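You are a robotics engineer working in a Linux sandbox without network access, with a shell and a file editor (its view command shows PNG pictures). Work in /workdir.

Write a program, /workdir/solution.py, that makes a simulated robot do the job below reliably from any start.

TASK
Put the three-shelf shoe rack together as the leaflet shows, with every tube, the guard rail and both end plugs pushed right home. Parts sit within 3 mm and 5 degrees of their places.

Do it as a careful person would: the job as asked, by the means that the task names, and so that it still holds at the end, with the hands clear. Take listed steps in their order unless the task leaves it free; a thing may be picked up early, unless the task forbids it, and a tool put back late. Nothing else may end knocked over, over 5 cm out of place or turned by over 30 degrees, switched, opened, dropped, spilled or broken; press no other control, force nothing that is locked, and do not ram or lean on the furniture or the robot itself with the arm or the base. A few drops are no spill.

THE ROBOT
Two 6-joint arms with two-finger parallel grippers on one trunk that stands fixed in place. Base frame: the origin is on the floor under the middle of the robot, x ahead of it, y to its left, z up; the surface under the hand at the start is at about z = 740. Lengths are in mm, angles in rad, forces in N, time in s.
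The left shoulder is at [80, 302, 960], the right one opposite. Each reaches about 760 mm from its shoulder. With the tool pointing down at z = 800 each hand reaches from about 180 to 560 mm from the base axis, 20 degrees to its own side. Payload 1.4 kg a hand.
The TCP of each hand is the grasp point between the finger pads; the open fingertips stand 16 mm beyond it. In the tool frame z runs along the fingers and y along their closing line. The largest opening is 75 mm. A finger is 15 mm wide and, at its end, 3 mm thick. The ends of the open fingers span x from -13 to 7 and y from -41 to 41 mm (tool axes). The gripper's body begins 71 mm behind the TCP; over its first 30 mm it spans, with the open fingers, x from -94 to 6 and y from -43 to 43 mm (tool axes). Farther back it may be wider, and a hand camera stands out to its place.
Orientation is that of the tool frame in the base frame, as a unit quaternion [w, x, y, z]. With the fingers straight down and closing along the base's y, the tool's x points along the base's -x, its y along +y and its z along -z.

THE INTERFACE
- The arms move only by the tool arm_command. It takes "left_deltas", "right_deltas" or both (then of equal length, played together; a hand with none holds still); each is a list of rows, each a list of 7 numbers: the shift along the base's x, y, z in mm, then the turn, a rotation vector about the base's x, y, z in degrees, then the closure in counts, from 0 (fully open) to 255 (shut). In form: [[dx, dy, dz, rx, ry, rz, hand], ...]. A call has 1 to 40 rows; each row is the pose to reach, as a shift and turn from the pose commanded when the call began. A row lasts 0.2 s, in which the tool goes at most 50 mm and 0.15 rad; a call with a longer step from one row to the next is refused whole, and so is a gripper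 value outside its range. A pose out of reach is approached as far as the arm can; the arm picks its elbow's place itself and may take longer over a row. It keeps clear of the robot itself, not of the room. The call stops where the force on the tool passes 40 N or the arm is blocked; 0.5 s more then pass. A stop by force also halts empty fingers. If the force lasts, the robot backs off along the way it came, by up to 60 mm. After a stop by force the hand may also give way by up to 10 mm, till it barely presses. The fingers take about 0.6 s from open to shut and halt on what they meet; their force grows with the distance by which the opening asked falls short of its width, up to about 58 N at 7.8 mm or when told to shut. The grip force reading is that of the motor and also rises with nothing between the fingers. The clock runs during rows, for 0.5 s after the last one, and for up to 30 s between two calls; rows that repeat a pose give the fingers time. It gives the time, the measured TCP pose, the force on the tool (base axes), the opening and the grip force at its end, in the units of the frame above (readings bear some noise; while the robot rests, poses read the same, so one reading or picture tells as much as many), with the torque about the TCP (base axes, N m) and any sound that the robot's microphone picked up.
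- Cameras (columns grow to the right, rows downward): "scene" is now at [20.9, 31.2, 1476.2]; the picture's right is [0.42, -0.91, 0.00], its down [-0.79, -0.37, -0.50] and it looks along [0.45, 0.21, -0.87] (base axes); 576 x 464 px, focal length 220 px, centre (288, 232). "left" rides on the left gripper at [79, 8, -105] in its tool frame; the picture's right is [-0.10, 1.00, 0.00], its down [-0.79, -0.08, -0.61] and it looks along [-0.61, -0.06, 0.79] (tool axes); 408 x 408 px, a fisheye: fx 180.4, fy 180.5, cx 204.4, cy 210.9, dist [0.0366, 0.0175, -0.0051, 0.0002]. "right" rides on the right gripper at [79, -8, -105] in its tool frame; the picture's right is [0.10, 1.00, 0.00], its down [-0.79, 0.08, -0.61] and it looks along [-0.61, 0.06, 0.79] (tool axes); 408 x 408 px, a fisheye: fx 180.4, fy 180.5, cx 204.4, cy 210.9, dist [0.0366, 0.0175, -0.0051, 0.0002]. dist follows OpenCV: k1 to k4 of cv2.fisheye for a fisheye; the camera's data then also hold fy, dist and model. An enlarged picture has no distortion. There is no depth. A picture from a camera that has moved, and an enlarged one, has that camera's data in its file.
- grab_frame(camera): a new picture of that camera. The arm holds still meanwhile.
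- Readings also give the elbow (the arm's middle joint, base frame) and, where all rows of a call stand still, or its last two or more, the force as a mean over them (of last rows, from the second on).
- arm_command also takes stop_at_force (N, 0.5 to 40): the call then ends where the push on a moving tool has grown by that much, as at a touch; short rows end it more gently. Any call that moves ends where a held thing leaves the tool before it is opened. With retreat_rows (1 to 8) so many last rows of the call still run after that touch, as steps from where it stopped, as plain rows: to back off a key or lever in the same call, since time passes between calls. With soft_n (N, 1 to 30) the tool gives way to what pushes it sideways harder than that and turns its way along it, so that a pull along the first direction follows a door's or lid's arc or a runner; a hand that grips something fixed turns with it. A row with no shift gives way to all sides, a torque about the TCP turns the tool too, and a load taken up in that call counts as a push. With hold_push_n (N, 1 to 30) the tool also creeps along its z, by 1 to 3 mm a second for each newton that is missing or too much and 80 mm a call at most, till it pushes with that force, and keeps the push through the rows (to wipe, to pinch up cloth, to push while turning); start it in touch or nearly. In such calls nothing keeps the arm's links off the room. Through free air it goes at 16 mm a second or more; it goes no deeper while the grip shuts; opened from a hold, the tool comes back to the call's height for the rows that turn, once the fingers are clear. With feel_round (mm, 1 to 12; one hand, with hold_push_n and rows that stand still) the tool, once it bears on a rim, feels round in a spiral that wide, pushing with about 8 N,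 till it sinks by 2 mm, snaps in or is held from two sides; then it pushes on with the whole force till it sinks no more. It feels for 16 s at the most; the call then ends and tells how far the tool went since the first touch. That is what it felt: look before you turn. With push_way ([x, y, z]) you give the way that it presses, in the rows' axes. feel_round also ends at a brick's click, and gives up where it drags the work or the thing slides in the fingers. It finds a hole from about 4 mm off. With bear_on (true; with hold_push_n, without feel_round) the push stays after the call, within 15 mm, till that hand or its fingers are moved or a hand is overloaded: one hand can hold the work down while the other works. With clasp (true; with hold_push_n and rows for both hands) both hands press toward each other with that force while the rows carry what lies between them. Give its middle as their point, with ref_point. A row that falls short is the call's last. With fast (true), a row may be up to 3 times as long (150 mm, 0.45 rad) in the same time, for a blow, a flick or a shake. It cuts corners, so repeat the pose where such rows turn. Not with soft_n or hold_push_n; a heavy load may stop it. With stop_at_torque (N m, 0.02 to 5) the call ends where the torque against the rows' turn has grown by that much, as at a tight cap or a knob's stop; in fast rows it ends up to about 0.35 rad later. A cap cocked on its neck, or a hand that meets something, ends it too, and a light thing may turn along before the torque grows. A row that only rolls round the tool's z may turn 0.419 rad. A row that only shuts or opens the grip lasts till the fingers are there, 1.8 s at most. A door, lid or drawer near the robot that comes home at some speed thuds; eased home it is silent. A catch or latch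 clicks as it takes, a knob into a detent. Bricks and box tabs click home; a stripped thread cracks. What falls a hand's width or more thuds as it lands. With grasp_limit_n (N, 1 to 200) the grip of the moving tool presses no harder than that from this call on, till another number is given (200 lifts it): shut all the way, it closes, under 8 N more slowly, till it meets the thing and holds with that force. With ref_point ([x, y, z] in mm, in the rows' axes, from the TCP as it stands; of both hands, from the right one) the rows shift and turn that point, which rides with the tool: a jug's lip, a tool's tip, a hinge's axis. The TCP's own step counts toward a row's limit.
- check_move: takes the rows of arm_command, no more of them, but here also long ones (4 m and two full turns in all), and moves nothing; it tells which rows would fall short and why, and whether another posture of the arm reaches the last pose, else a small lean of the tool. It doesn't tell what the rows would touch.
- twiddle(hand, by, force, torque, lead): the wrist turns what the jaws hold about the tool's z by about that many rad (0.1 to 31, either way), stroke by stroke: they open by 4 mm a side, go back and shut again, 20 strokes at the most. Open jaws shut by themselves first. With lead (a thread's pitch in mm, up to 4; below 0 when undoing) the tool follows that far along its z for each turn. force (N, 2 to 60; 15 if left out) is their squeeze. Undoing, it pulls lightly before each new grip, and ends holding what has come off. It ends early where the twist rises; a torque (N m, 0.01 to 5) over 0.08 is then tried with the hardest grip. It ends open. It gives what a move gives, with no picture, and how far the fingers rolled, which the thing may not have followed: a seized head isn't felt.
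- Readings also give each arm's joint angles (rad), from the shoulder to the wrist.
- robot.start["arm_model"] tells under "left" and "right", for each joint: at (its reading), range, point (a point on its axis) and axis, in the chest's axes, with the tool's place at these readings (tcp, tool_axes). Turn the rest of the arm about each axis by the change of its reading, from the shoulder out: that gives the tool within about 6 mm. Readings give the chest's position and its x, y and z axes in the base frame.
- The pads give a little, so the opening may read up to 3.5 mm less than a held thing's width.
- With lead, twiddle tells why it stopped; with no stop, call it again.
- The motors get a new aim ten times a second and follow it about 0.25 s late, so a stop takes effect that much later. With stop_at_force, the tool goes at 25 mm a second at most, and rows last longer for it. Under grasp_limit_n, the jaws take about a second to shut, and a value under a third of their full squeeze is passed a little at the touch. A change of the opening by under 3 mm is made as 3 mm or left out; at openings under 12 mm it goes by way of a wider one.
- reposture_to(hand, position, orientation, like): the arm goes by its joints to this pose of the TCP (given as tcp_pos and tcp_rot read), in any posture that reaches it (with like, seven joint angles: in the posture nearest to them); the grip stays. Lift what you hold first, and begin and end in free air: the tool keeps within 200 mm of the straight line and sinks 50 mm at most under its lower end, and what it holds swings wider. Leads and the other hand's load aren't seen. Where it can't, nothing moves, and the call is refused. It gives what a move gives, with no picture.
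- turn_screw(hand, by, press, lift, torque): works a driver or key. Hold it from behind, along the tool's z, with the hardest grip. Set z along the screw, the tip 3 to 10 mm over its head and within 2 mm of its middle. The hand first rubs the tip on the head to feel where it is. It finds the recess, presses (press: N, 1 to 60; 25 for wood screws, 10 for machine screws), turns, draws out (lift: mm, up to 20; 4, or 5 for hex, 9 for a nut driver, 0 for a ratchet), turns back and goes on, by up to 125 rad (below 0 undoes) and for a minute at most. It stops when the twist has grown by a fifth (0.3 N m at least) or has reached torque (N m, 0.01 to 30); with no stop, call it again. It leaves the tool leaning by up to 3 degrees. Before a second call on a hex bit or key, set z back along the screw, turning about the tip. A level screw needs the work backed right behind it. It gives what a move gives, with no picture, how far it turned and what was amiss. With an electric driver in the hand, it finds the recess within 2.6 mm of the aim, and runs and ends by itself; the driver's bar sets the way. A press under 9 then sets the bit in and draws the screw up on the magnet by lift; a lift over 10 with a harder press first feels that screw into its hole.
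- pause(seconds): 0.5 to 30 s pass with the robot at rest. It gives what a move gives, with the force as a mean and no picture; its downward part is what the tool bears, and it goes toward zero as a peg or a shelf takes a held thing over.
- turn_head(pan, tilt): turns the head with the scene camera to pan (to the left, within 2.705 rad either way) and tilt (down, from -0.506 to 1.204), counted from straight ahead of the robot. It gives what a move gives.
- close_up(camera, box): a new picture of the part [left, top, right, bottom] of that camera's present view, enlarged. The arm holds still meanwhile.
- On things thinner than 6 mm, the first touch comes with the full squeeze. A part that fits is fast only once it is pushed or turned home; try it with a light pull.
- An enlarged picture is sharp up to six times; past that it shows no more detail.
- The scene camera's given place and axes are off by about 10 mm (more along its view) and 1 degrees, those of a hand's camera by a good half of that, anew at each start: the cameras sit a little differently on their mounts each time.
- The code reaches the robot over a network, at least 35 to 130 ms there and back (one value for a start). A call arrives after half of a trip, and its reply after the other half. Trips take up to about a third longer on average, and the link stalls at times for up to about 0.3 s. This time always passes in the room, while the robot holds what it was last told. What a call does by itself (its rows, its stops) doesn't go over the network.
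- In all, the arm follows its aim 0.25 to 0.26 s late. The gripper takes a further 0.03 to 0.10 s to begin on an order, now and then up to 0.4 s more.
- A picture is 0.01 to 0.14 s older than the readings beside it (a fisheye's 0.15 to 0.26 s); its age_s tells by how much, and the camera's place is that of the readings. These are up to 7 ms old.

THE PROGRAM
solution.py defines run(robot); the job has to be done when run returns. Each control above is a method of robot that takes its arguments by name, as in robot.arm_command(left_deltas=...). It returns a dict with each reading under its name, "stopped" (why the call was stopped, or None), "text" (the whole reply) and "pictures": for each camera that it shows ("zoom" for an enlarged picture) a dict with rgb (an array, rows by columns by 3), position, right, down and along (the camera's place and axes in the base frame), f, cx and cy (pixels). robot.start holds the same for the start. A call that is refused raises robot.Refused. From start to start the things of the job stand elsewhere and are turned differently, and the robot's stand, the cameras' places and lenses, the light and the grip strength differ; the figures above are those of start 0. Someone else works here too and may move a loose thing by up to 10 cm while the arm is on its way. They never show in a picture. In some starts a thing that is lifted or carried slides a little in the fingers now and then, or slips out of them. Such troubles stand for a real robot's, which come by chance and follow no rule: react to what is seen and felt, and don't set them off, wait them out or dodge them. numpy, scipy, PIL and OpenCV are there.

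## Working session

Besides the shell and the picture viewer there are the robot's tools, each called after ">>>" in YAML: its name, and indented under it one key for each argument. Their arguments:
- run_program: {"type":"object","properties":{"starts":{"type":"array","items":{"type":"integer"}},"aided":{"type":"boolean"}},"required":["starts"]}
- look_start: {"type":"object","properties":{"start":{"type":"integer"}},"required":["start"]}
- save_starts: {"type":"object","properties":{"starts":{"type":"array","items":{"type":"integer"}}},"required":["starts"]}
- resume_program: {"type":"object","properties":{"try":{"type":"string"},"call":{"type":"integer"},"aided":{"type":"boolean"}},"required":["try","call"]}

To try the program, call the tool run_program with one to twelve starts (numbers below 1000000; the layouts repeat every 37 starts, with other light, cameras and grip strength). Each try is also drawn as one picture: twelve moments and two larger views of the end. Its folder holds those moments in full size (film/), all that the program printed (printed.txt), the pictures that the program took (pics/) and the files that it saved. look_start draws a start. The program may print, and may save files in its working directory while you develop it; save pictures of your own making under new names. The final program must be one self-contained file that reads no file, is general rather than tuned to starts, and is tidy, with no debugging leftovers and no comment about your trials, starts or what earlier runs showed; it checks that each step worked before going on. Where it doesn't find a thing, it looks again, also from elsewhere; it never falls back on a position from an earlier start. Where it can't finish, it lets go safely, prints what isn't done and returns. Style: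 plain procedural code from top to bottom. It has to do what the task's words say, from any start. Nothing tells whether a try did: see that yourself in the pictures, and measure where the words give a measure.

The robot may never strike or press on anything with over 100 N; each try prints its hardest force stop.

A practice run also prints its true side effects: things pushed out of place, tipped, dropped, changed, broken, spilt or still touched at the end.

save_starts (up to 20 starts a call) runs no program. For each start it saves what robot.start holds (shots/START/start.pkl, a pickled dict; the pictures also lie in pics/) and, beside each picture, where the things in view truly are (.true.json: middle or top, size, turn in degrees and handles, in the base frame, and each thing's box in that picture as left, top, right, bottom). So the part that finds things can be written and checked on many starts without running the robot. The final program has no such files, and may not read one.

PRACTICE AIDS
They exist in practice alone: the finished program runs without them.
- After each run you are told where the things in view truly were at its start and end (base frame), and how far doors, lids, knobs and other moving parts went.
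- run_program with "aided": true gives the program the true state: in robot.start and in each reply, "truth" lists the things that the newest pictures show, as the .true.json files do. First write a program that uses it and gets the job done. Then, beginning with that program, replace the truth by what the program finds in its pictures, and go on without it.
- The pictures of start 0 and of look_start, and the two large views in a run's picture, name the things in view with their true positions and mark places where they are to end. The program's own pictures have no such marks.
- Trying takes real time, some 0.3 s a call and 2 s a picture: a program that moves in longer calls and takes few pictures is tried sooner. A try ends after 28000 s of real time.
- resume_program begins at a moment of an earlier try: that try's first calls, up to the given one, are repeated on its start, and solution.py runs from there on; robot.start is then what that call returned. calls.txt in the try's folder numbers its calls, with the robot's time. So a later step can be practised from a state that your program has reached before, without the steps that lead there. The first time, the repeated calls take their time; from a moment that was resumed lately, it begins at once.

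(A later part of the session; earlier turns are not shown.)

```bash
cd /workdir && cat src/core.py src/move.py
```

```text
import itertools

import cv2
import numpy as np
from scipy.sparse.csgraph import dijkstra
from scipy.spatial.distance import cdist
from scipy.spatial.transform import Rotation

# Lengths are in mm. Poses are 4x4 matrices in the table frame, which is the
# base frame as the scene camera sees it, levelled on the shelves.
JOINTS = [0, 1, 3, 4, 5, 6]
UP = np.array([0.0, 0.0, 1.0])
FULL_OPEN = 75.0
OTHER = dict(left='right', right='left')

S = {}


class Failed(Exception):
    """Something did not go as planned."""


# ---------------------------------------------------------------- geometry

def turn(v):
    return cv2.Rodrigues(np.array(v, float))[0]


def turn_vector(R):
    return Rotation.from_matrix(R).as_rotvec()


def rigid(R=np.eye(3), p=(0, 0, 0)):
    T = np.eye(4)
    T[:3, :3], T[:3, 3] = R, p
    return T


def shift(x=0.0, y=0.0, z=0.0):
    return rigid(p=(x, y, z))


def flat(x, y, z, yaw):
    return rigid(turn([0, 0, yaw]), (x, y, z))


def inv(T):
    return rigid(T[:3, :3].T, -T[:3, :3].T @ T[:3, 3])


def put(T, P):
    return np.asarray(P, float) @ T[:3, :3].T + T[:3, 3]


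def nudge(x):
    return rigid(turn(x[3:6]), x[:3])


def twist(T):
    return np.r_[T[:3, 3], turn_vector(T[:3, :3])]


def about(point, v):
    R = turn(v)
    return rigid(R, point - R @ point)


def unit(v):
    return np.asarray(v, float) / np.linalg.norm(v)


def yaw_of(T):
    return np.arctan2(T[1, 0], T[0, 0])


def tool(p, yaw, pitch, roll=0.0):
    """Tool pose with the fingers heading `yaw`, dipping by `pitch` (degrees)."""
    a, b = np.radians([yaw, pitch])
    z = np.array([np.cos(b) * np.cos(a), np.cos(b) * np.sin(a), -np.sin(b)])
    y = np.array([-np.sin(a), np.cos(a), 0.0])
    return rigid(np.c_[np.cross(y, z), y, z] @ turn([0, 0, np.radians(roll)]), p)


def blend(A, B, s):
    R = turn(s * turn_vector(B[:3, :3] @ A[:3, :3].T)) @ A[:3, :3]
    return rigid(R, A[:3, 3] + s * (B[:3, 3] - A[:3, 3]))


def gap_between(A, B):
    return np.r_[B[:3, 3] - A[:3, 3], turn_vector(B[:3, :3] @ A[:3, :3].T)]


# ---------------------------------------------------------------- the arms
# Each arm carries an error model that is learned from its camera's pictures:
# joint offsets, sag, play, a passing joint error, its foot and its camera mount.

OFFSET, SAG, PLAY, PASSING, FOOT, MOUNT = (slice(6 * k, 6 * k + 6) for k in range(6))
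STIFFNESS = np.array([80.0, 80.0, 80.0, 10.0, 10.0, 10.0])
PASSING_SIZE = np.radians([0.05, 0.06, 0.08, 0.12, 0.12, 0.12])


def start_arm(hand):
    model = S['robot'].start['arm_model'][hand]
    size = np.r_[np.radians([1, 1, 1.5, 2, 2, 2, 0, 0.04, 0.08, 0.4, 0.4, 0.4, 0.08, 0, 0, 0, 0.06, 0.03]),
                 PASSING_SIZE, 12, 12, 6, np.radians([0.5, 0.5, 1]), 6, 6, 6, np.radians([0.5, 0.5, 0.5])]
    arm = dict(axis=np.array([unit(model['axis'][k]) for k in JOINTS]),
               point=np.array(model['point'])[JOINTS] + S['robot'].start['chest position'],
               at=np.array(model['at'])[JOINTS], range=np.array(model['range'])[JOINTS],
               tcp=rigid(Rotation.from_matrix(np.array(model['tool_axes']).T).as_matrix(),
                         np.add(model['tcp'], S['robot'].start['chest position'])),
               x=np.zeros(36), cov=np.diag(size ** 2), way=np.zeros(6), closure=0, q=None, held=None)
    arm['x'][PLAY] = np.radians([-0.07, 0, 0, 0, -0.05, -0.02])
    arm['lengths'] = arm_lengths(arm)
    S[hand] = arm
    read_arm(hand, S['robot'].start)
    arm['command'] = chain(hand, arm['q'])[0]
    arm['mount'] = inv(arm['command']) @ camera_pose(S['robot'].start['pictures'][hand])


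def arm_lengths(arm):
    foot, shoulder, elbow, wrist, yaw_point, roll_point = arm['point']
    upper, fore = elbow - shoulder, wrist - elbow
    bend = arm['at'][2] - np.arccos(unit(upper) @ unit(fore))
    link = np.linalg.norm(np.cross(yaw_point - wrist, arm['axis'][4]))
    centre = put(inv(arm['tcp']), yaw_point + arm['axis'][4] * ((roll_point - yaw_point) @ arm['axis'][4]))
    sense = np.sign(arm['axis'][4] @ np.cross(arm['axis'][3], arm['tcp'][:3, 2]))
    return (np.linalg.norm(upper), np.linalg.norm(fore), link, -centre[2], -centre[0],
            np.linalg.norm((shoulder - foot)[:2]), bend, sense)


def chain(hand, q):
    """Nominal tool pose, and every joint's axis and a point on it."""
    arm, T, axes, points = S[hand], np.eye(4), [], []
    for axis, point, angle in zip(arm['axis'], arm['point'], q - arm['at']):
        axes.append(T[:3, :3] @ axis)
        points.append(put(T, point))
        T = T @ about(point, axis * angle)
    return T @ arm['tcp'], np.array(axes), np.array(points)


def jacobian(T, axes, points):
    return np.c_[np.cross(axes, T[:3, 3] - points), axes].T


def own_weight(T, axes, points):
    """Rough torque of gravity on every joint (N m)."""
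    centres = np.vstack([points[0], (points[1:4] + points[2:5]) / 2, points[5], put(T, [-40, 0, -90])])
    weights = 9.8e-3 * np.array([0, 1.4, 1.0, 0.45, 0.4, 0.6])
    return np.array([axes[j] @ np.cross(weights[j:] @ (centres[j:] - points[j]), -UP) for j in range(6)])


def true_chain(hand, q):
    arm = S[hand]
    x = arm['x']
    load = own_weight(*chain(hand, q)) - [0, 7, 5.5, 1, 0, 0]
    T, axes, points = chain(hand, q + x[OFFSET] + x[SAG] * load + x[PLAY] * arm['way'] + x[PASSING])
    foot = shift(*x[FOOT][:3]) @ about(arm['point'][0], x[FOOT][3:])
    return foot @ T, axes @ foot[:3, :3].T, put(foot, points), load


def read_arm(hand, reply):
    arm = S[hand]
    q = np.array(reply[hand + '_joint angles'])[JOINTS]
    T, axes, points = chain(hand, q)
    J = jacobian(T, axes, points)[:3]
    q = q + J.T @ np.linalg.solve(J @ J.T + 400 ** 2 * np.eye(3), reply[hand + '_tcp_pos'] - T[:3, 3])
    if arm['q'] is not None:
        step = q - arm['q']
        step *= np.abs(step) > 0.0008
        arm['way'] = np.clip(arm['way'] + step / 0.0015, -1, 1)
        keep = np.ones(36)
        keep[PASSING] = np.exp(-np.abs(step).max() / 0.25)
        arm['x'] *= keep
        arm['cov'] *= np.outer(keep, keep)
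        arm['cov'][PASSING, PASSING] += np.diag((1 - keep[PASSING] ** 2 + 0.01) * PASSING_SIZE ** 2)
    arm.update(q=q, gap=reply[hand + '_finger_gap'], force=np.array(reply[hand + '_contact_force']))


def where(hand):
    """Best guess of the tool's true pose."""
    return true_chain(hand, S[hand]['q'])[0]


def camera_of(hand):
    return where(hand) @ S[hand]['mount'] @ nudge(S[hand]['x'][MOUNT])


def camera_slopes(hand):
    """How the camera's pose, in its own axes, follows the arm's error model."""
    arm, C = S[hand], camera_of(hand)
    _, axes, points, load = true_chain(hand, arm['q'])
    own = np.kron(np.eye(2), C[:3, :3].T)
    J = own @ jacobian(C, axes, points)
    foot = own @ np.c_[np.eye(6)[:, :3], jacobian(C, np.eye(3), arm['point'][[0, 0, 0]])]
    return np.c_[J, J * load, J * arm['way'], J, foot, np.eye(6)]


def learn_arm(hand, seen, spread):
    """Kalman update of the error model from a camera pose that was measured."""
    arm, H = S[hand], camera_slopes(hand)
    K = arm['cov'] @ H.T @ np.linalg.inv(H @ arm['cov'] @ H.T + spread)
    arm['x'] = arm['x'] + K @ twist(inv(camera_of(hand)) @ seen)
    arm['cov'] = arm['cov'] - K @ H @ arm['cov']
    arm['cov'] = (arm['cov'] + arm['cov'].T) / 2


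def bearing(hand, p):
    """Direction of a point from the arm's foot (degrees)."""
    d = np.asarray(p)[:2] - S[hand]['point'][0][:2]
    return np.degrees(np.arctan2(d[1], d[0]))


def posture(hand, T):
    """Joint readings for a nominal tool pose, and how far they are from their limits (rad)."""
    arm = S[hand]
    upper, fore, link, hand_length, aside, shoulder_out, bend, sense = arm['lengths']
    wrist = put(T, [-aside, 0, -hand_length])
    heading = np.radians(bearing(hand, wrist))
    out, across = np.array([np.cos(heading), np.sin(heading), 0]), np.array([-np.sin(heading), np.cos(heading), 0])
    z = T[:3, 2]
    dip = np.arctan2(-z[2], z @ out) + np.pi / 2
    reach = np.array([np.linalg.norm((wrist - arm['point'][0])[:2]) - shoulder_out, wrist[2] - arm['point'][1][2]])
    reach -= link * np.array([np.sin(dip), np.cos(dip)])
    cosine = (reach @ reach - upper ** 2 - fore ** 2) / (2 * upper * fore)
    elbow = np.arccos(np.clip(cosine, -1, 1))
    shoulder = np.arctan2(*reach) - np.arctan2(fore * np.sin(elbow), upper + fore * np.cos(elbow))
    q = np.array([heading * arm['axis'][0][2], shoulder, elbow + bend, dip - shoulder - elbow - bend,
                  np.arccos(sense * z @ across), np.arctan2(sense * across @ T[:3, 0], across @ T[:3, 1])])
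    return q, min((q - arm['range'][:, 0]).min(), (arm['range'][:, 1] - q).min(), 1.3 * (0.97 - cosine))


def joints_for(hand, target, rounds=4):
    """Joint readings that bring the true tool to `target`, and their margin."""
    T = target
    for _ in range(rounds):
        q, margin = posture(hand, T)
        T = chain(hand, q)[0] @ inv(true_chain(hand, q)[0]) @ target
    return q, margin


def reach(hand, target):
    q, margin = joints_for(hand, target)
    if margin < -0.03:
        raise Failed(f'the {hand} hand cannot reach {np.round(target[:3, 3])}')
    return q


# ---------------------------------------------------------------- moving
# The joints are soft, so every row leads the wanted posture by what friction
# and the held weight will take away again.

FRICTION = np.array([2.0, 0.0, 2.5, 2.5, 4.0, 4.0]) / 1000


def call(name, **arguments):
    try:
        reply = getattr(S['robot'], name)(**arguments)
    except S['robot'].Refused as refusal:
        raise Failed(f'{name} was refused: {refusal}')
    record(name, arguments, reply)  # DEV
    if 'left_tcp_pos' in reply:
        for hand in ('left', 'right'):
            read_arm(hand, reply)
    return reply


def play(hand, poses, **options):
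    """Send the arm through poses, given as it reads them. Says whether it got through."""
    arm = S[hand]
    for first in range(0, len(poses), 40):
        part = poses[first:first + 40]
        steps = [gap_between(arm['command'], T) for T in part]
        rows = [[*map(float, s[:3]), *map(float, np.degrees(s[3:])), arm['closure']] for s in steps]
        reply = call('arm_command', **{hand + '_deltas': rows}, **options)
        short = reply['stopped'] or 'out of reach' in reply['text']
        arm['command'] = chain(hand, arm['q'])[0] if short else part[-1]
        if arm['held'] and (arm['gap'] < 4 or 'left the tool' in str(reply['stopped'])):
            arm['held'] = None
            raise Failed(f'a part slipped out of the {hand} hand')
        if short:
            return False
    return True


def give(hand, q, force, point):
    """How far the joints yield to the reaction of a force (N) that acts at a point of the tool."""
    T, axes, points = chain(hand, q)
    return jacobian(T @ shift(*point), axes, points)[:3].T @ force / 1000 / STIFFNESS


def drag(hand, q):
    """Each joint's lag from friction, and its sag under what the hand holds."""
    held = S[hand]['held']
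    friction = FRICTION + [0, 0.65e-3 * abs(own_weight(*chain(hand, q))[1]) + 1e-4, 0, 0, 0, 0]
    return friction, give(hand, q, held['weight'] * UP, held['centre']) if held else 0 * q


def follow(hand, path, touch=False, rest=2):
    """Take the joints along a list of postures. With `touch`, the way may end against something."""
    arm, last = S[hand], S[hand]['q']
    friction, sag = drag(hand, last)
    lead = posture(hand, arm['command'])[0] - last - sag
    way = np.clip(lead / friction, -1, 1)
    strain = lead - way * friction
    rows = []
    for k, q in enumerate(path):
        friction, sag = drag(hand, q)
        way, last = np.clip(way + (q - last) / 0.0006, -1, 1), q
        rows.append(q + friction * way + sag + strain * max(0, 1 - (k + 1) / min(len(path), 4)))
    through = play(hand, [chain(hand, q)[0] for q in rows + rows[-1:] * rest])
    if through and not touch:
        arm['command'] = chain(hand, arm['q'] + rows[-1] - last)[0]
    miss = gap_between(chain(hand, last)[0], chain(hand, arm['q'])[0])  # DEV
    DEV['log'][-1]['miss'] = miss  # DEV
    if np.linalg.norm(miss[:3]) > 4 and not touch: note('  missed by', hand, miss[:3], np.degrees(miss[3:]))  # DEV
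    return through


def paced(hand, path, pace, easing=3):
    """Postures along path(0..1), eased at both ends, with the tool going at most `pace` mm a row."""
    s = np.linspace(0, 1, 25)
    poses = [chain(hand, path(v))[0] for v in s]
    steps = np.array([gap_between(A, B) for A, B in zip(poses, poses[1:])])
    cost = np.maximum(np.linalg.norm(steps[:, :3], axis=1), 320 * np.linalg.norm(steps[:, 3:], axis=1)) / pace
    done = np.r_[0, np.cumsum(cost + 1e-9)]
    count = int(np.ceil(done[-1]))
    share = np.cumsum(np.convolve(np.ones(count), np.ones(min(count, easing))))
    return [path(v) for v in np.interp(share / share[-1] * done[-1], done, s)]


def line(hand, target, pace=25.0, touch=False):
    """Straight move of the true tool to `target`."""
    first, last = chain(hand, S[hand]['q'])[0], chain(hand, reach(hand, target))[0]
    return follow(hand, paced(hand, lambda s: posture(hand, blend(first, last, s))[0], pace), touch)


def swing(hand, postures, pace=35.0):
    """Move by the joints through some postures."""
    corners = [S[hand]['q'], *postures]
    path = sum((paced(hand, lambda s: a + s * (b - a), pace, 5) for a, b in zip(corners, corners[1:])), [])
    if not follow(hand, path, rest=4) and np.abs(S[hand]['q'] - corners[-1]).max() > 0.06:
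        raise Failed(f'the {hand} arm was stopped on its way')


def settle(hand, target, point=(0, 0, 0), within=(0.8, 2.0), tries=4, pace=12.0):
    """Work against friction till `point` of the tool is where `target` has it."""
    for _ in range(tries):
        now = where(hand)
        error = put(target, point) - put(now, point)
        upright = np.linalg.norm(gap_between(now, target)[3:]) < 0.012
        if np.linalg.norm(error[:2]) < within[0] and abs(error[2]) < within[1] and upright:
            break
        line(hand, shift(*(0.85 * error)) @ now if upright else blend(now, target, 0.9), min(pace, 0.5 + np.linalg.norm(error) / 2))
    return put(target, point) - put(where(hand), point)


def press(hand, force, point=(0, 0, 0), hold=3):
    """One push with so many newtons from where the tool stands, eased off again within the call."""
    q = S[hand]['q']
    first, rest = posture(hand, S[hand]['command'])[0], q + drag(hand, q)[1]
    last = rest + give(hand, q, force, point)
    grow = paced(hand, lambda s: first + s * (last - first), 25.0)
    fall = paced(hand, lambda s: last + s * (rest - last), 30.0)
    return play(hand, [chain(hand, p)[0] for p in grow + grow[-1:] * hold + fall + fall[-1:] * 2])


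def haul(hand, way, length):
    """Drag what the hand grips along `way`, pulling harder, and a little upward, till it follows. Says how far it came."""
    start, force, done = where(hand), 3.0, 0.0

    def lead_to(last):
        first = posture(hand, S[hand]['command'])[0]
        path = paced(hand, lambda s: first + s * (last - first), 8.0)
        play(hand, [chain(hand, p)[0] for p in path + path[-1:] * 2])

    while done < length - 3 and force < 20:
        q = reach(hand, shift(*min(done + 8, length) * way) @ start)
        lead_to(q + give(hand, q, force * way + 2 * UP, (0, 0, 0)))
        before, done = done, (where(hand) - start)[:3, 3] @ way
        force += 1.5 * (done < before + 3)
        state(f'  haul {force} {done:.1f}', hand)  # DEV
    lead_to(S[hand]['q'])
    state(f'  eased', hand)  # DEV
    return (where(hand) - start)[:3, 3] @ way


def bear_down(hand, by):
    """Push straight down, as hard as would take the free tool `by` mm lower. The push stays."""
    q = S[hand]['q']
    step = give(hand, q, -UP, (0, 0, 0))
    step *= -by / (jacobian(*chain(hand, q))[2] @ step)
    follow(hand, paced(hand, lambda s: q + s * step, 6), touch=True)


def fingers(hand, opening, rows=3):
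    S[hand]['closure'] = int(round(255 * (1 - opening / FULL_OPEN)))
    play(hand, [S[hand]['command']] * rows)
    return S[hand]['gap']


# ---------------------------------------------------------------- keeping clear
# Things are boxes in S['boxes']; the arm, and what it holds, is a set of balls.

FINGER_BALLS = np.array([[-3, 1, 8, 8], [-7, 2, -10, 10], [-14, 4, -30, 14], [-14, 12, -55, 18], [-50, 12, -58, 18]])
BODY_BALLS = np.array([[-22, 16, -92, 30], [-22, -16, -92, 30], [-66, 16, -92, 30], [-66, -16, -92, 30],
                       [-44, 0, -140, 38], [-44, 0, -190, 45]])
WRIST = np.array([-44, 0, -166.0])
CAMERA_BALLS = np.array([[84, 8, -112, 18], [58, 8, -126, 10], [35, 8, -135, 10], [12, 8, -143, 10]])
PLATE_EDGE = 165.0
OWN_BODY = dict(plate=(inv(shift(0, 0, 430)), np.array([PLATE_EDGE, 465, 430])),
                left=(inv(shift(55, 300, 900)), np.array([67, 55, 108])),
                right=(inv(shift(55, -300, 900)), np.array([67, 55, 108])))
NOTHING = np.zeros((1, 3)), np.zeros(1)
FIRST_FOREARM_BALL, FIRST_BODY_BALL = 4, 11
FIRST_FINGER_BALL = FIRST_BODY_BALL + len(BODY_BALLS) + len(CAMERA_BALLS)
FIRST_LOAD_BALL = FIRST_FINGER_BALL + 2 * len(FINGER_BALLS)


def box(name, T, half):
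    S['boxes'][name] = inv(T), np.array(half, float)


def block(name, low, high):
    box(name, shift(*np.add(low, high) / 2), np.subtract(high, low) / 2)


def balls(hand, q, gap, held):
    T, _, points, _ = true_chain(hand, q)
    finger = FINGER_BALLS + [0, gap / 2, 0, 0]
    own = np.vstack([BODY_BALLS, CAMERA_BALLS * [1, 1 if hand == 'left' else -1, 1, 1], finger, finger * [1, -1, 1, 1]]
                    + ([held['balls']] if held else []))
    motor = points[4] + 22 * unit(points[4] - put(T, WRIST))
    links = np.vstack([np.linspace(points[1], points[2], 4, endpoint=False), np.linspace(points[2], points[3], 6), motor])
    return np.vstack([links, put(T, own[:, :3])]), np.r_[np.full(len(links), 44.0), own[:, 3]]


def distances(points, boxes=None):
    """Distance of every point (columns) from every box (rows); negative inside."""
    frames, halves = map(np.array, zip(*(boxes or S['boxes']).values()))
    out = np.abs(points @ frames[:, :3, :3].transpose(0, 2, 1) + frames[:, None, :3, 3]) - halves[:, None]
    return np.linalg.norm(np.maximum(out, 0), axis=2) + np.minimum(out.max(2), 0)


def present_balls(hand):
    arm = S[hand]
    if arm.get('balls for') is not arm['q']:
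        arm['balls for'], arm['balls'] = arm['q'], balls(hand, arm['q'], arm['gap'], arm['held'])
    return arm['balls']


def clearance(hand, q, gap, held=None, skip=(), other=None):
    """Least distance of the arm from things and from the robot. Fingers and load may touch those in `skip`."""
    centres, radii = balls(hand, q, gap, held)
    places, sizes = other or present_balls(OTHER[hand])
    apart = np.vstack([distances(centres), (cdist(places, centres) - sizes[:, None]).min(0)]) - radii
    apart[[name in skip for name in (*S['boxes'], 'other arm')], FIRST_FINGER_BALL:] = np.inf
    S['nearest'] = (*S['boxes'], 'other arm')[apart.min(1).argmin()], apart.min(0).argmin()  # DEV
    as_read = centres + put(chain(hand, q)[0], BODY_BALLS[0, :3]) - centres[FIRST_BODY_BALL]
    trunk = (distances(as_read, OWN_BODY) - radii)[:, FIRST_FOREARM_BALL:]
    carried = cdist(centres[:FIRST_BODY_BALL], centres[FIRST_LOAD_BALL:]) - radii[FIRST_LOAD_BALL:] - radii[0]
    if 3 * trunk.min() - 9 < apart.min(): S['nearest'] = 'own', trunk.min(0).argmin() + 4  # DEV
    return min(apart.min(), 3 * trunk.min() - 9, carried.min(initial=np.inf))


def detours(hand, q):
    """Postures above this one, and nearer to the arm's foot or farther from it."""
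    T = chain(hand, q)[0]
    inward = unit((S[hand]['point'][0] - T[:3, 3]) * [1, 1, 0])
    found = [posture(hand, shift(*(up * UP + back * inward)) @ T) for up in (0, 40, 90, 160, 240, 320) for back in (0, 70, 150, 240, -90)]
    return [p for p, margin in found[1:] if margin > 0.02]


def strays(hand, start, goal, count):
    """Postures scattered round the straight way between two others."""
    chance, found = S['chance'], []
    for _ in range(8 * count):
        q = start + chance.uniform(-0.1, 1.1) * (goal - start) + chance.normal(size=6) * chance.uniform(0.05, 0.35)
        again, margin = posture(hand, chain(hand, q)[0])
        if len(found) < count and margin > 0.02 and np.abs(again - q).max() < 0.05:
            found.append(q)
    return found


def route(hand, goal, room=22.0):
    """Short way to a posture that keeps `room` clear, or as nearly so as can be found."""
    arm = S[hand]
    ends = [arm['q'], goal]

    def free(q):
        return clearance(hand, q, arm['gap'], arm['held'])

    at_ends = [free(q) for q in ends]

    def shortfall(q):
        return min(room, *[c - 1 + 0.12 * np.linalg.norm((q - end) * 400) for c, end in zip(at_ends, ends)]) - free(q)

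    def leg_shortfall(a, b, steps):
        worst = 1.0
        for s in sorted(np.linspace(0, 1, steps)[1:-1], key=lambda s: (2.5 * s + 0.25) % 0.5):
            worst = max(worst, shortfall(a + s * (b - a)))
            if worst > room - 6:
                return np.inf
        return worst - 1

    nodes, checked = list(ends), {}
    for more in (lambda: [], lambda: detours(hand, ends[0]) + detours(hand, goal),
                 lambda: sum((detours(hand, q) for q in np.linspace(*ends, 5)[1:-1]), []),
                 *[lambda: strays(hand, *ends, 120)] * 4):
        nodes += [q for q in more() if shortfall(q) < 4]
        lengths = cdist(*[np.array(nodes) * [500, 500, 400, 200, 200, 100]] * 2)
        cost = lengths + 60
        for (a, b), worst in checked.items():
            cost[a, b] = cost[b, a] = cost[a, b] + 60 * worst
        for _ in range(900):
            total, before = dijkstra(cost, indices=1, return_predecessors=True)
            way = [0]
            while np.isfinite(total[0]) and way[-1] != 1:
                way.append(before[way[-1]])
            legs = [tuple(sorted(leg)) for leg in zip(way, way[1:])]
            unknown = [leg for leg in sorted(legs) if leg not in checked]
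            if not unknown:
                break
            a, b = unknown[0]
            checked[a, b] = leg_shortfall(nodes[a], nodes[b], int(lengths[a, b] / 22) + 3)
            cost[a, b] = cost[b, a] = cost[a, b] + 60 * checked[a, b]
        if legs and not unknown and (len(nodes) > 90 or sum(checked[leg] for leg in legs) < 2):
            break
    if not legs or unknown:
        raise Failed(f'the {hand} arm finds no free way')
    if len(legs) > 3 or sum(checked[leg] for leg in legs) > 2: note('  tight route', [round(checked[leg]) for leg in legs], len(nodes), len(checked), round(total[0]), np.array(at_ends))  # DEV
    return [nodes[k] for k in way[1:]]


def travel(hand, target, pace=35.0):
    swing(hand, route(hand, reach(hand, target)), pace)


def ease(hand, poses, gap, held=None, skip=(), least=-9.0, other=None):
    """1 if the poses lie well within reach and clear of things, 0 if one is at a limit or touches."""
    worst = 1.0
    for T in poses:
        q, margin = joints_for(hand, T, 2)
        worst = min(worst, margin / 0.12)
        if worst > least:
            worst = min(worst, clearance(hand, q, gap, held, skip, other) / 18)
        if worst <= least:
            break
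    return worst


def easiest(options, rate, least=-9.0):
    """The option with the best rate(option, least) less its cost, and that worth. Options are (cost, option)."""
    best = None
    for cost, option in sorted(options, key=lambda o: o[0]):
        if 1 - cost <= least:
            break
        worth = rate(option, least + cost) - cost
        if worth > least:
            best, least = option, worth
    return best, least


def load(pose, weight, centre, balls, rests=()):
    """What the hand holds: the part's pose in the tool frame, its weight, its balls, and poses to leave it at."""
    return dict(pose=pose, weight=weight, centre=put(pose, centre), balls=np.c_[put(pose, balls[:, :3]), balls[:, 3]],
                own=(weight, centre, balls), rests=rests)


def take_up(hand, T, part, rests=None):
    """Note that the hand now holds the part that stood at T."""
    S[hand]['held'] = load(inv(where(hand)) @ T, *part, rests or [T])
    map_things()


def held_at(hand):
    return where(hand) @ S[hand]['held']['pose']


def seen_held(hand, T):
    """Note where the held part was seen."""
    held = S[hand]['held']
    S[hand]['held'] = load(inv(where(hand)) @ T, *held['own'], held['rests'])


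def tool_for(hand, T):
    """Tool pose that puts the held part at T."""
    return T @ inv(S[hand]['held']['pose'])


def in_sight(hand, G, point, skip=()):
    """1 if the hand's camera has a good view of a point with the tool at G, 0 if it barely shows."""
    C = G @ S[hand]['mount'] @ nudge(S[hand]['x'][MOUNT])
    aside = np.degrees(np.arccos(unit(put(inv(C), point))[2]))
    apart = distances(np.linspace(C[:3, 3], point, 30)[2:-4])[[name not in skip for name in S['boxes']]]
    return min(1, (62 - aside) / 5, (apart.min() - 3) / 8)


def draw_away(hand, way, pace):
    """Straight along `way`, by as much of it as the arm can reach."""
    ways = [s * way for s in np.linspace(0, 1, 11)[1:] if joints_for(hand, shift(*s * way) @ where(hand))[1] > 0.02]
    if ways:
        line(hand, shift(*ways[-1]) @ where(hand), pace)


def rise(hand, by, pace):
    draw_away(hand, by * UP, pace)


def back_off(hand, by=45.0, pace=15.0):
    draw_away(hand, -by * where(hand)[:3, 2], pace)
```

```bash
cd /workdir && cat src/dev.py; cat tmp/ed.py; cat tmp/lint.py
```

```text
# ---------------------------------------------------------------- DEV
import pickle, time, traceback, copy as _copy
np.set_printoptions(precision=2, suppress=True, linewidth=200)
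DEV = dict(n=0, log=[], t=0.0, trace=[], truth={}, sees=[], marks=[], last='')
PLAIN = ('t', '_tcp_pos', '_tcp_rot', '_contact_force', '_torque', '_finger_gap', '_grip_force', '_joint angles', '_elbow', 'chest position', 'chest axes', 'head pan, tilt', 'truth')
def note(*a):
    DEV['trace'].append(f"[{DEV['n']} {DEV['t']:.0f}s] " + ' '.join(f'{v:.2f}' if isinstance(v, (float, np.floating)) else str(v) for v in a))
def record(name, arguments, reply):
    DEV['n'] += 1; DEV['t'] = reply.get('t', DEV['t']); DEV['reply'] = reply
    e = dict(n=DEV['n'], name=name, args={k: v for k, v in arguments.items() if 'deltas' not in k})
    if reply.get('pictures'):
        p = list(reply['pictures'].values())[0]
        e['pic'] = {k: v for k, v in p.items() if k != 'rgb'}; e['pic']['eye'] = arguments.get('camera')
        try: e['C'] = eye(arguments['camera']); e['tool'] = {h: where(h) for h in ('left', 'right')}
        except Exception: pass
    if reply.get('truth'):
        e['truth'] = reply['truth']; DEV['truth'] = reply['truth']
    if 'left_tcp_pos' in reply:
        e['rows'] = {k: v[-1] for k, v in arguments.items() if 'deltas' in k}; e['cmd0'] = {h: S[h]['command'] for h in ('left', 'right') if h in S}
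        e['r'] = {k: v for k, v in reply.items() if k not in ('pictures', 'text', 'truth')}
        ex = [l for l in reply['text'].split('\n') if l.split(':')[0].replace('left', '').replace('right', '') not in PLAIN and 'joints allow' not in l and 'mean force' not in l and 'stops so far' not in l]
        if ex or reply['stopped']: note('  !', name, reply['stopped'], ex)
    DEV['log'].append(e)
def state(tag, h='left'):
    r = DEV['reply']
    note(tag, h, where(h)[:3, 3], 'lag', chain(h, S[h]['q'])[0][:3, 3] - S[h]['command'][:3, 3], 'F', np.array(r.get(h + '_mean force', S[h]['force'])), 'T', r.get(h + '_torque'), 'gap', S[h]['gap'], 'pitch', np.degrees(np.arcsin(-where(h)[2, 2])))
def truth(name, near=None):
    T = DEV['truth']; T = T['things'] if isinstance(T, dict) else T
    T = [t for t in T if name in t['name']]
    if near is not None: T = sorted(T, key=lambda t: np.linalg.norm(np.subtract(t['centre'][:len(near)], near)))[:1]
    return T
def tr(name, near):
    for t in truth(name, near): note('   TRUE', t['name'], t['centre'], 'yaw', t['yaw'], 'tilt', t['tilt'], t['foot_top_z'])
def dump(tag='state'):
    pickle.dump(({k: v for k, v in S.items() if k != 'robot'}, DEV['n']), open(tag + '.pkl', 'wb'))
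def restore(robot, path):
    s, n = pickle.load(open(path, 'rb')); S.update(s); S['robot'] = robot; DEV['n'] = n; S.setdefault('chance', np.random.default_rng(0))
    for h in ('left', 'right'): S[h]['lengths'] = arm_lengths(S[h])
    if 'pictures' not in robot.start or 'arm_model' not in robot.start or len(robot.start['pictures']) < 3:
        robot.start['pictures'] = S['lenses']
def finish():
    open('trace.txt', 'w').write('\n'.join(DEV['trace']) + '\n'); pickle.dump(DEV['log'], open('log.pkl', 'wb'))
    try: dump('end')
    except Exception: pass
def run(robot):
    DEV['truth'] = robot.start.get('truth') or {}
    try: main(robot)
    except Exception:
        note(traceback.format_exc()); print(traceback.format_exc()[-600:])
    finally: finish()
def true_frame():
    """table-from-true, from the three shelves"""
    A = np.array([T[:2, 3] for T in S['rack'] + S['loose']]); B = np.array([truth('shelf', a)[0]['centre'][:2] for a in A])
    a, b = (A - A.mean(0)) @ [1, 1j], (B - B.mean(0)) @ [1, 1j]
    R = turn([0, 0, np.angle((a * b.conj()).sum())])
    S['true'] = rigid(R, np.r_[A.mean(0), 0] - R @ np.r_[B.mean(0), 0])
    note('true frame', twist(S['true']), put(S['true'], np.c_[B, B[:, 0] * 0])[:, :2] - A)
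def true_at(name, near):
    near = put(inv(S['true']), np.r_[near, 0][:3])[:len(near)]
    t = (truth(name, near) + [dict(name='none', centre=[0, 0, 0], yaw=0, tilt=0, foot_top_z=0)])[0]
    return put(S['true'], t['centre']), t
def trt(name, near):
    p, t = true_at(name, near); note('   TRUE', t['name'], p, 'yaw', t['yaw'] + np.degrees(yaw_of(S['true'])), 'tilt', t['tilt'], t['foot_top_z'])
def knobs():
    return eval(open('/workdir/tmp/knobs.txt').read())
def told(tag, belief, T, *points):
    points = points or [np.zeros(3)]
    note(tag, '|'.join(DEV['sees']), 'turn', np.degrees(twist(inv(T) @ belief['T'])[3:]), *[f"moved {put(belief['T'], p) - put(T, p)} sd {np.sqrt(np.diag(point_doubt(belief, p))).round(1)}" for p in points])
    DEV['sees'] = []
    if DEV['log']: DEV['log'][-1].setdefault('told', []).append((tag, belief['T'], T))
def held_truth(name, centre):
    if DEV['truth'] and 'true' in S:
        T = held_at('left'); p, t = true_at(name, put(T, centre))
        note('   TRUE held', name, p - put(T, centre), 'tilt', t['tilt'], 'believed', np.degrees(np.arccos(min(1, T[2, 2]))))
def check(tag):
    if DEV['truth'] and tag == 'ready': true_frame()
    dump(tag); note('CHECK', tag, 'at call', DEV['n'], 'real', round(time.time() - DEV['t0']))
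def go_on(robot, path, first):
    restore(robot, path)
    steps = [('base_shelf', bring_base_near), ('lower_tubes', place_tubes, 0), ('lower_panels', place_panels, 0), ('middle_shelf', place_shelf, 1),
             ('upper_tubes', place_tubes, 1), ('upper_panels', place_panels, 1), ('top_shelf', place_shelf, 2), ('guard_rail', place_rail), ('end_plugs', place_plugs)]
    for s in steps[first] if isinstance(first, slice) else steps[first:]:
        carry_out(*s[1:]); check(s[0])
DEV['t0'] = time.time()
import re
def sub(path, old, new, count=1):
    path='/workdir/src/'+path+'.py'
    s=open(path).read()
    assert s.count(old)>=1, (path, old[:60])
    assert count!=1 or s.count(old)==1, (path, 'many', old[:60])
    open(path,'w').write(s.replace(old,new))
def swap(path, name, new):
    path='/workdir/src/'+path+'.py'
    L=open(path).read().split('\n')
    i=[k for k,l in enumerate(L) if l.startswith('def '+name+'(')]
    assert len(i)==1, name
    i=i[0]; j=i+1
    while j<len(L) and (not L[j] or L[j][0]==' '): j+=1
    tail=L[j:]
    body=new.strip('\n').split('\n')+(['',''] if tail else ['']) if new.strip() else []
    open(path,'w').write('\n'.join(L[:i]+body+tail))
import ast,builtins,sys
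src=open(sys.argv[1] if len(sys.argv)>1 else '/workdir/solution.py').read()
t=ast.parse(src)
import symtable
top=symtable.symtable(src,'s','exec')
g={s.get_name() for s in top.get_symbols() if s.is_assigned() or s.is_imported() or s.is_namespace()}
used=set()
def walk(tb):
    for s in tb.get_symbols():
        if s.is_referenced() and (s.is_global() or tb is top): 
            used.add(s.get_name())
            if s.get_name() not in g and not hasattr(builtins,s.get_name()): print('undefined',s.get_name(),'in',tb.get_name())
        if tb is not top and s.is_local() and not s.is_referenced() and s.get_name() not in ('_',) and not any(s.get_name() in [x.get_name() for x in allsyms(c)] for c in tb.get_children()) and not s.get_name().startswith('.'): print('unused local',s.get_name(),'in',tb.get_name())
    for c in tb.get_children(): walk(c)
def allsyms(tb):
    return list(tb.get_symbols())+[s for c in tb.get_children() for s in allsyms(c)]
walk(top)
print('unused globals',sorted(g-used))
```

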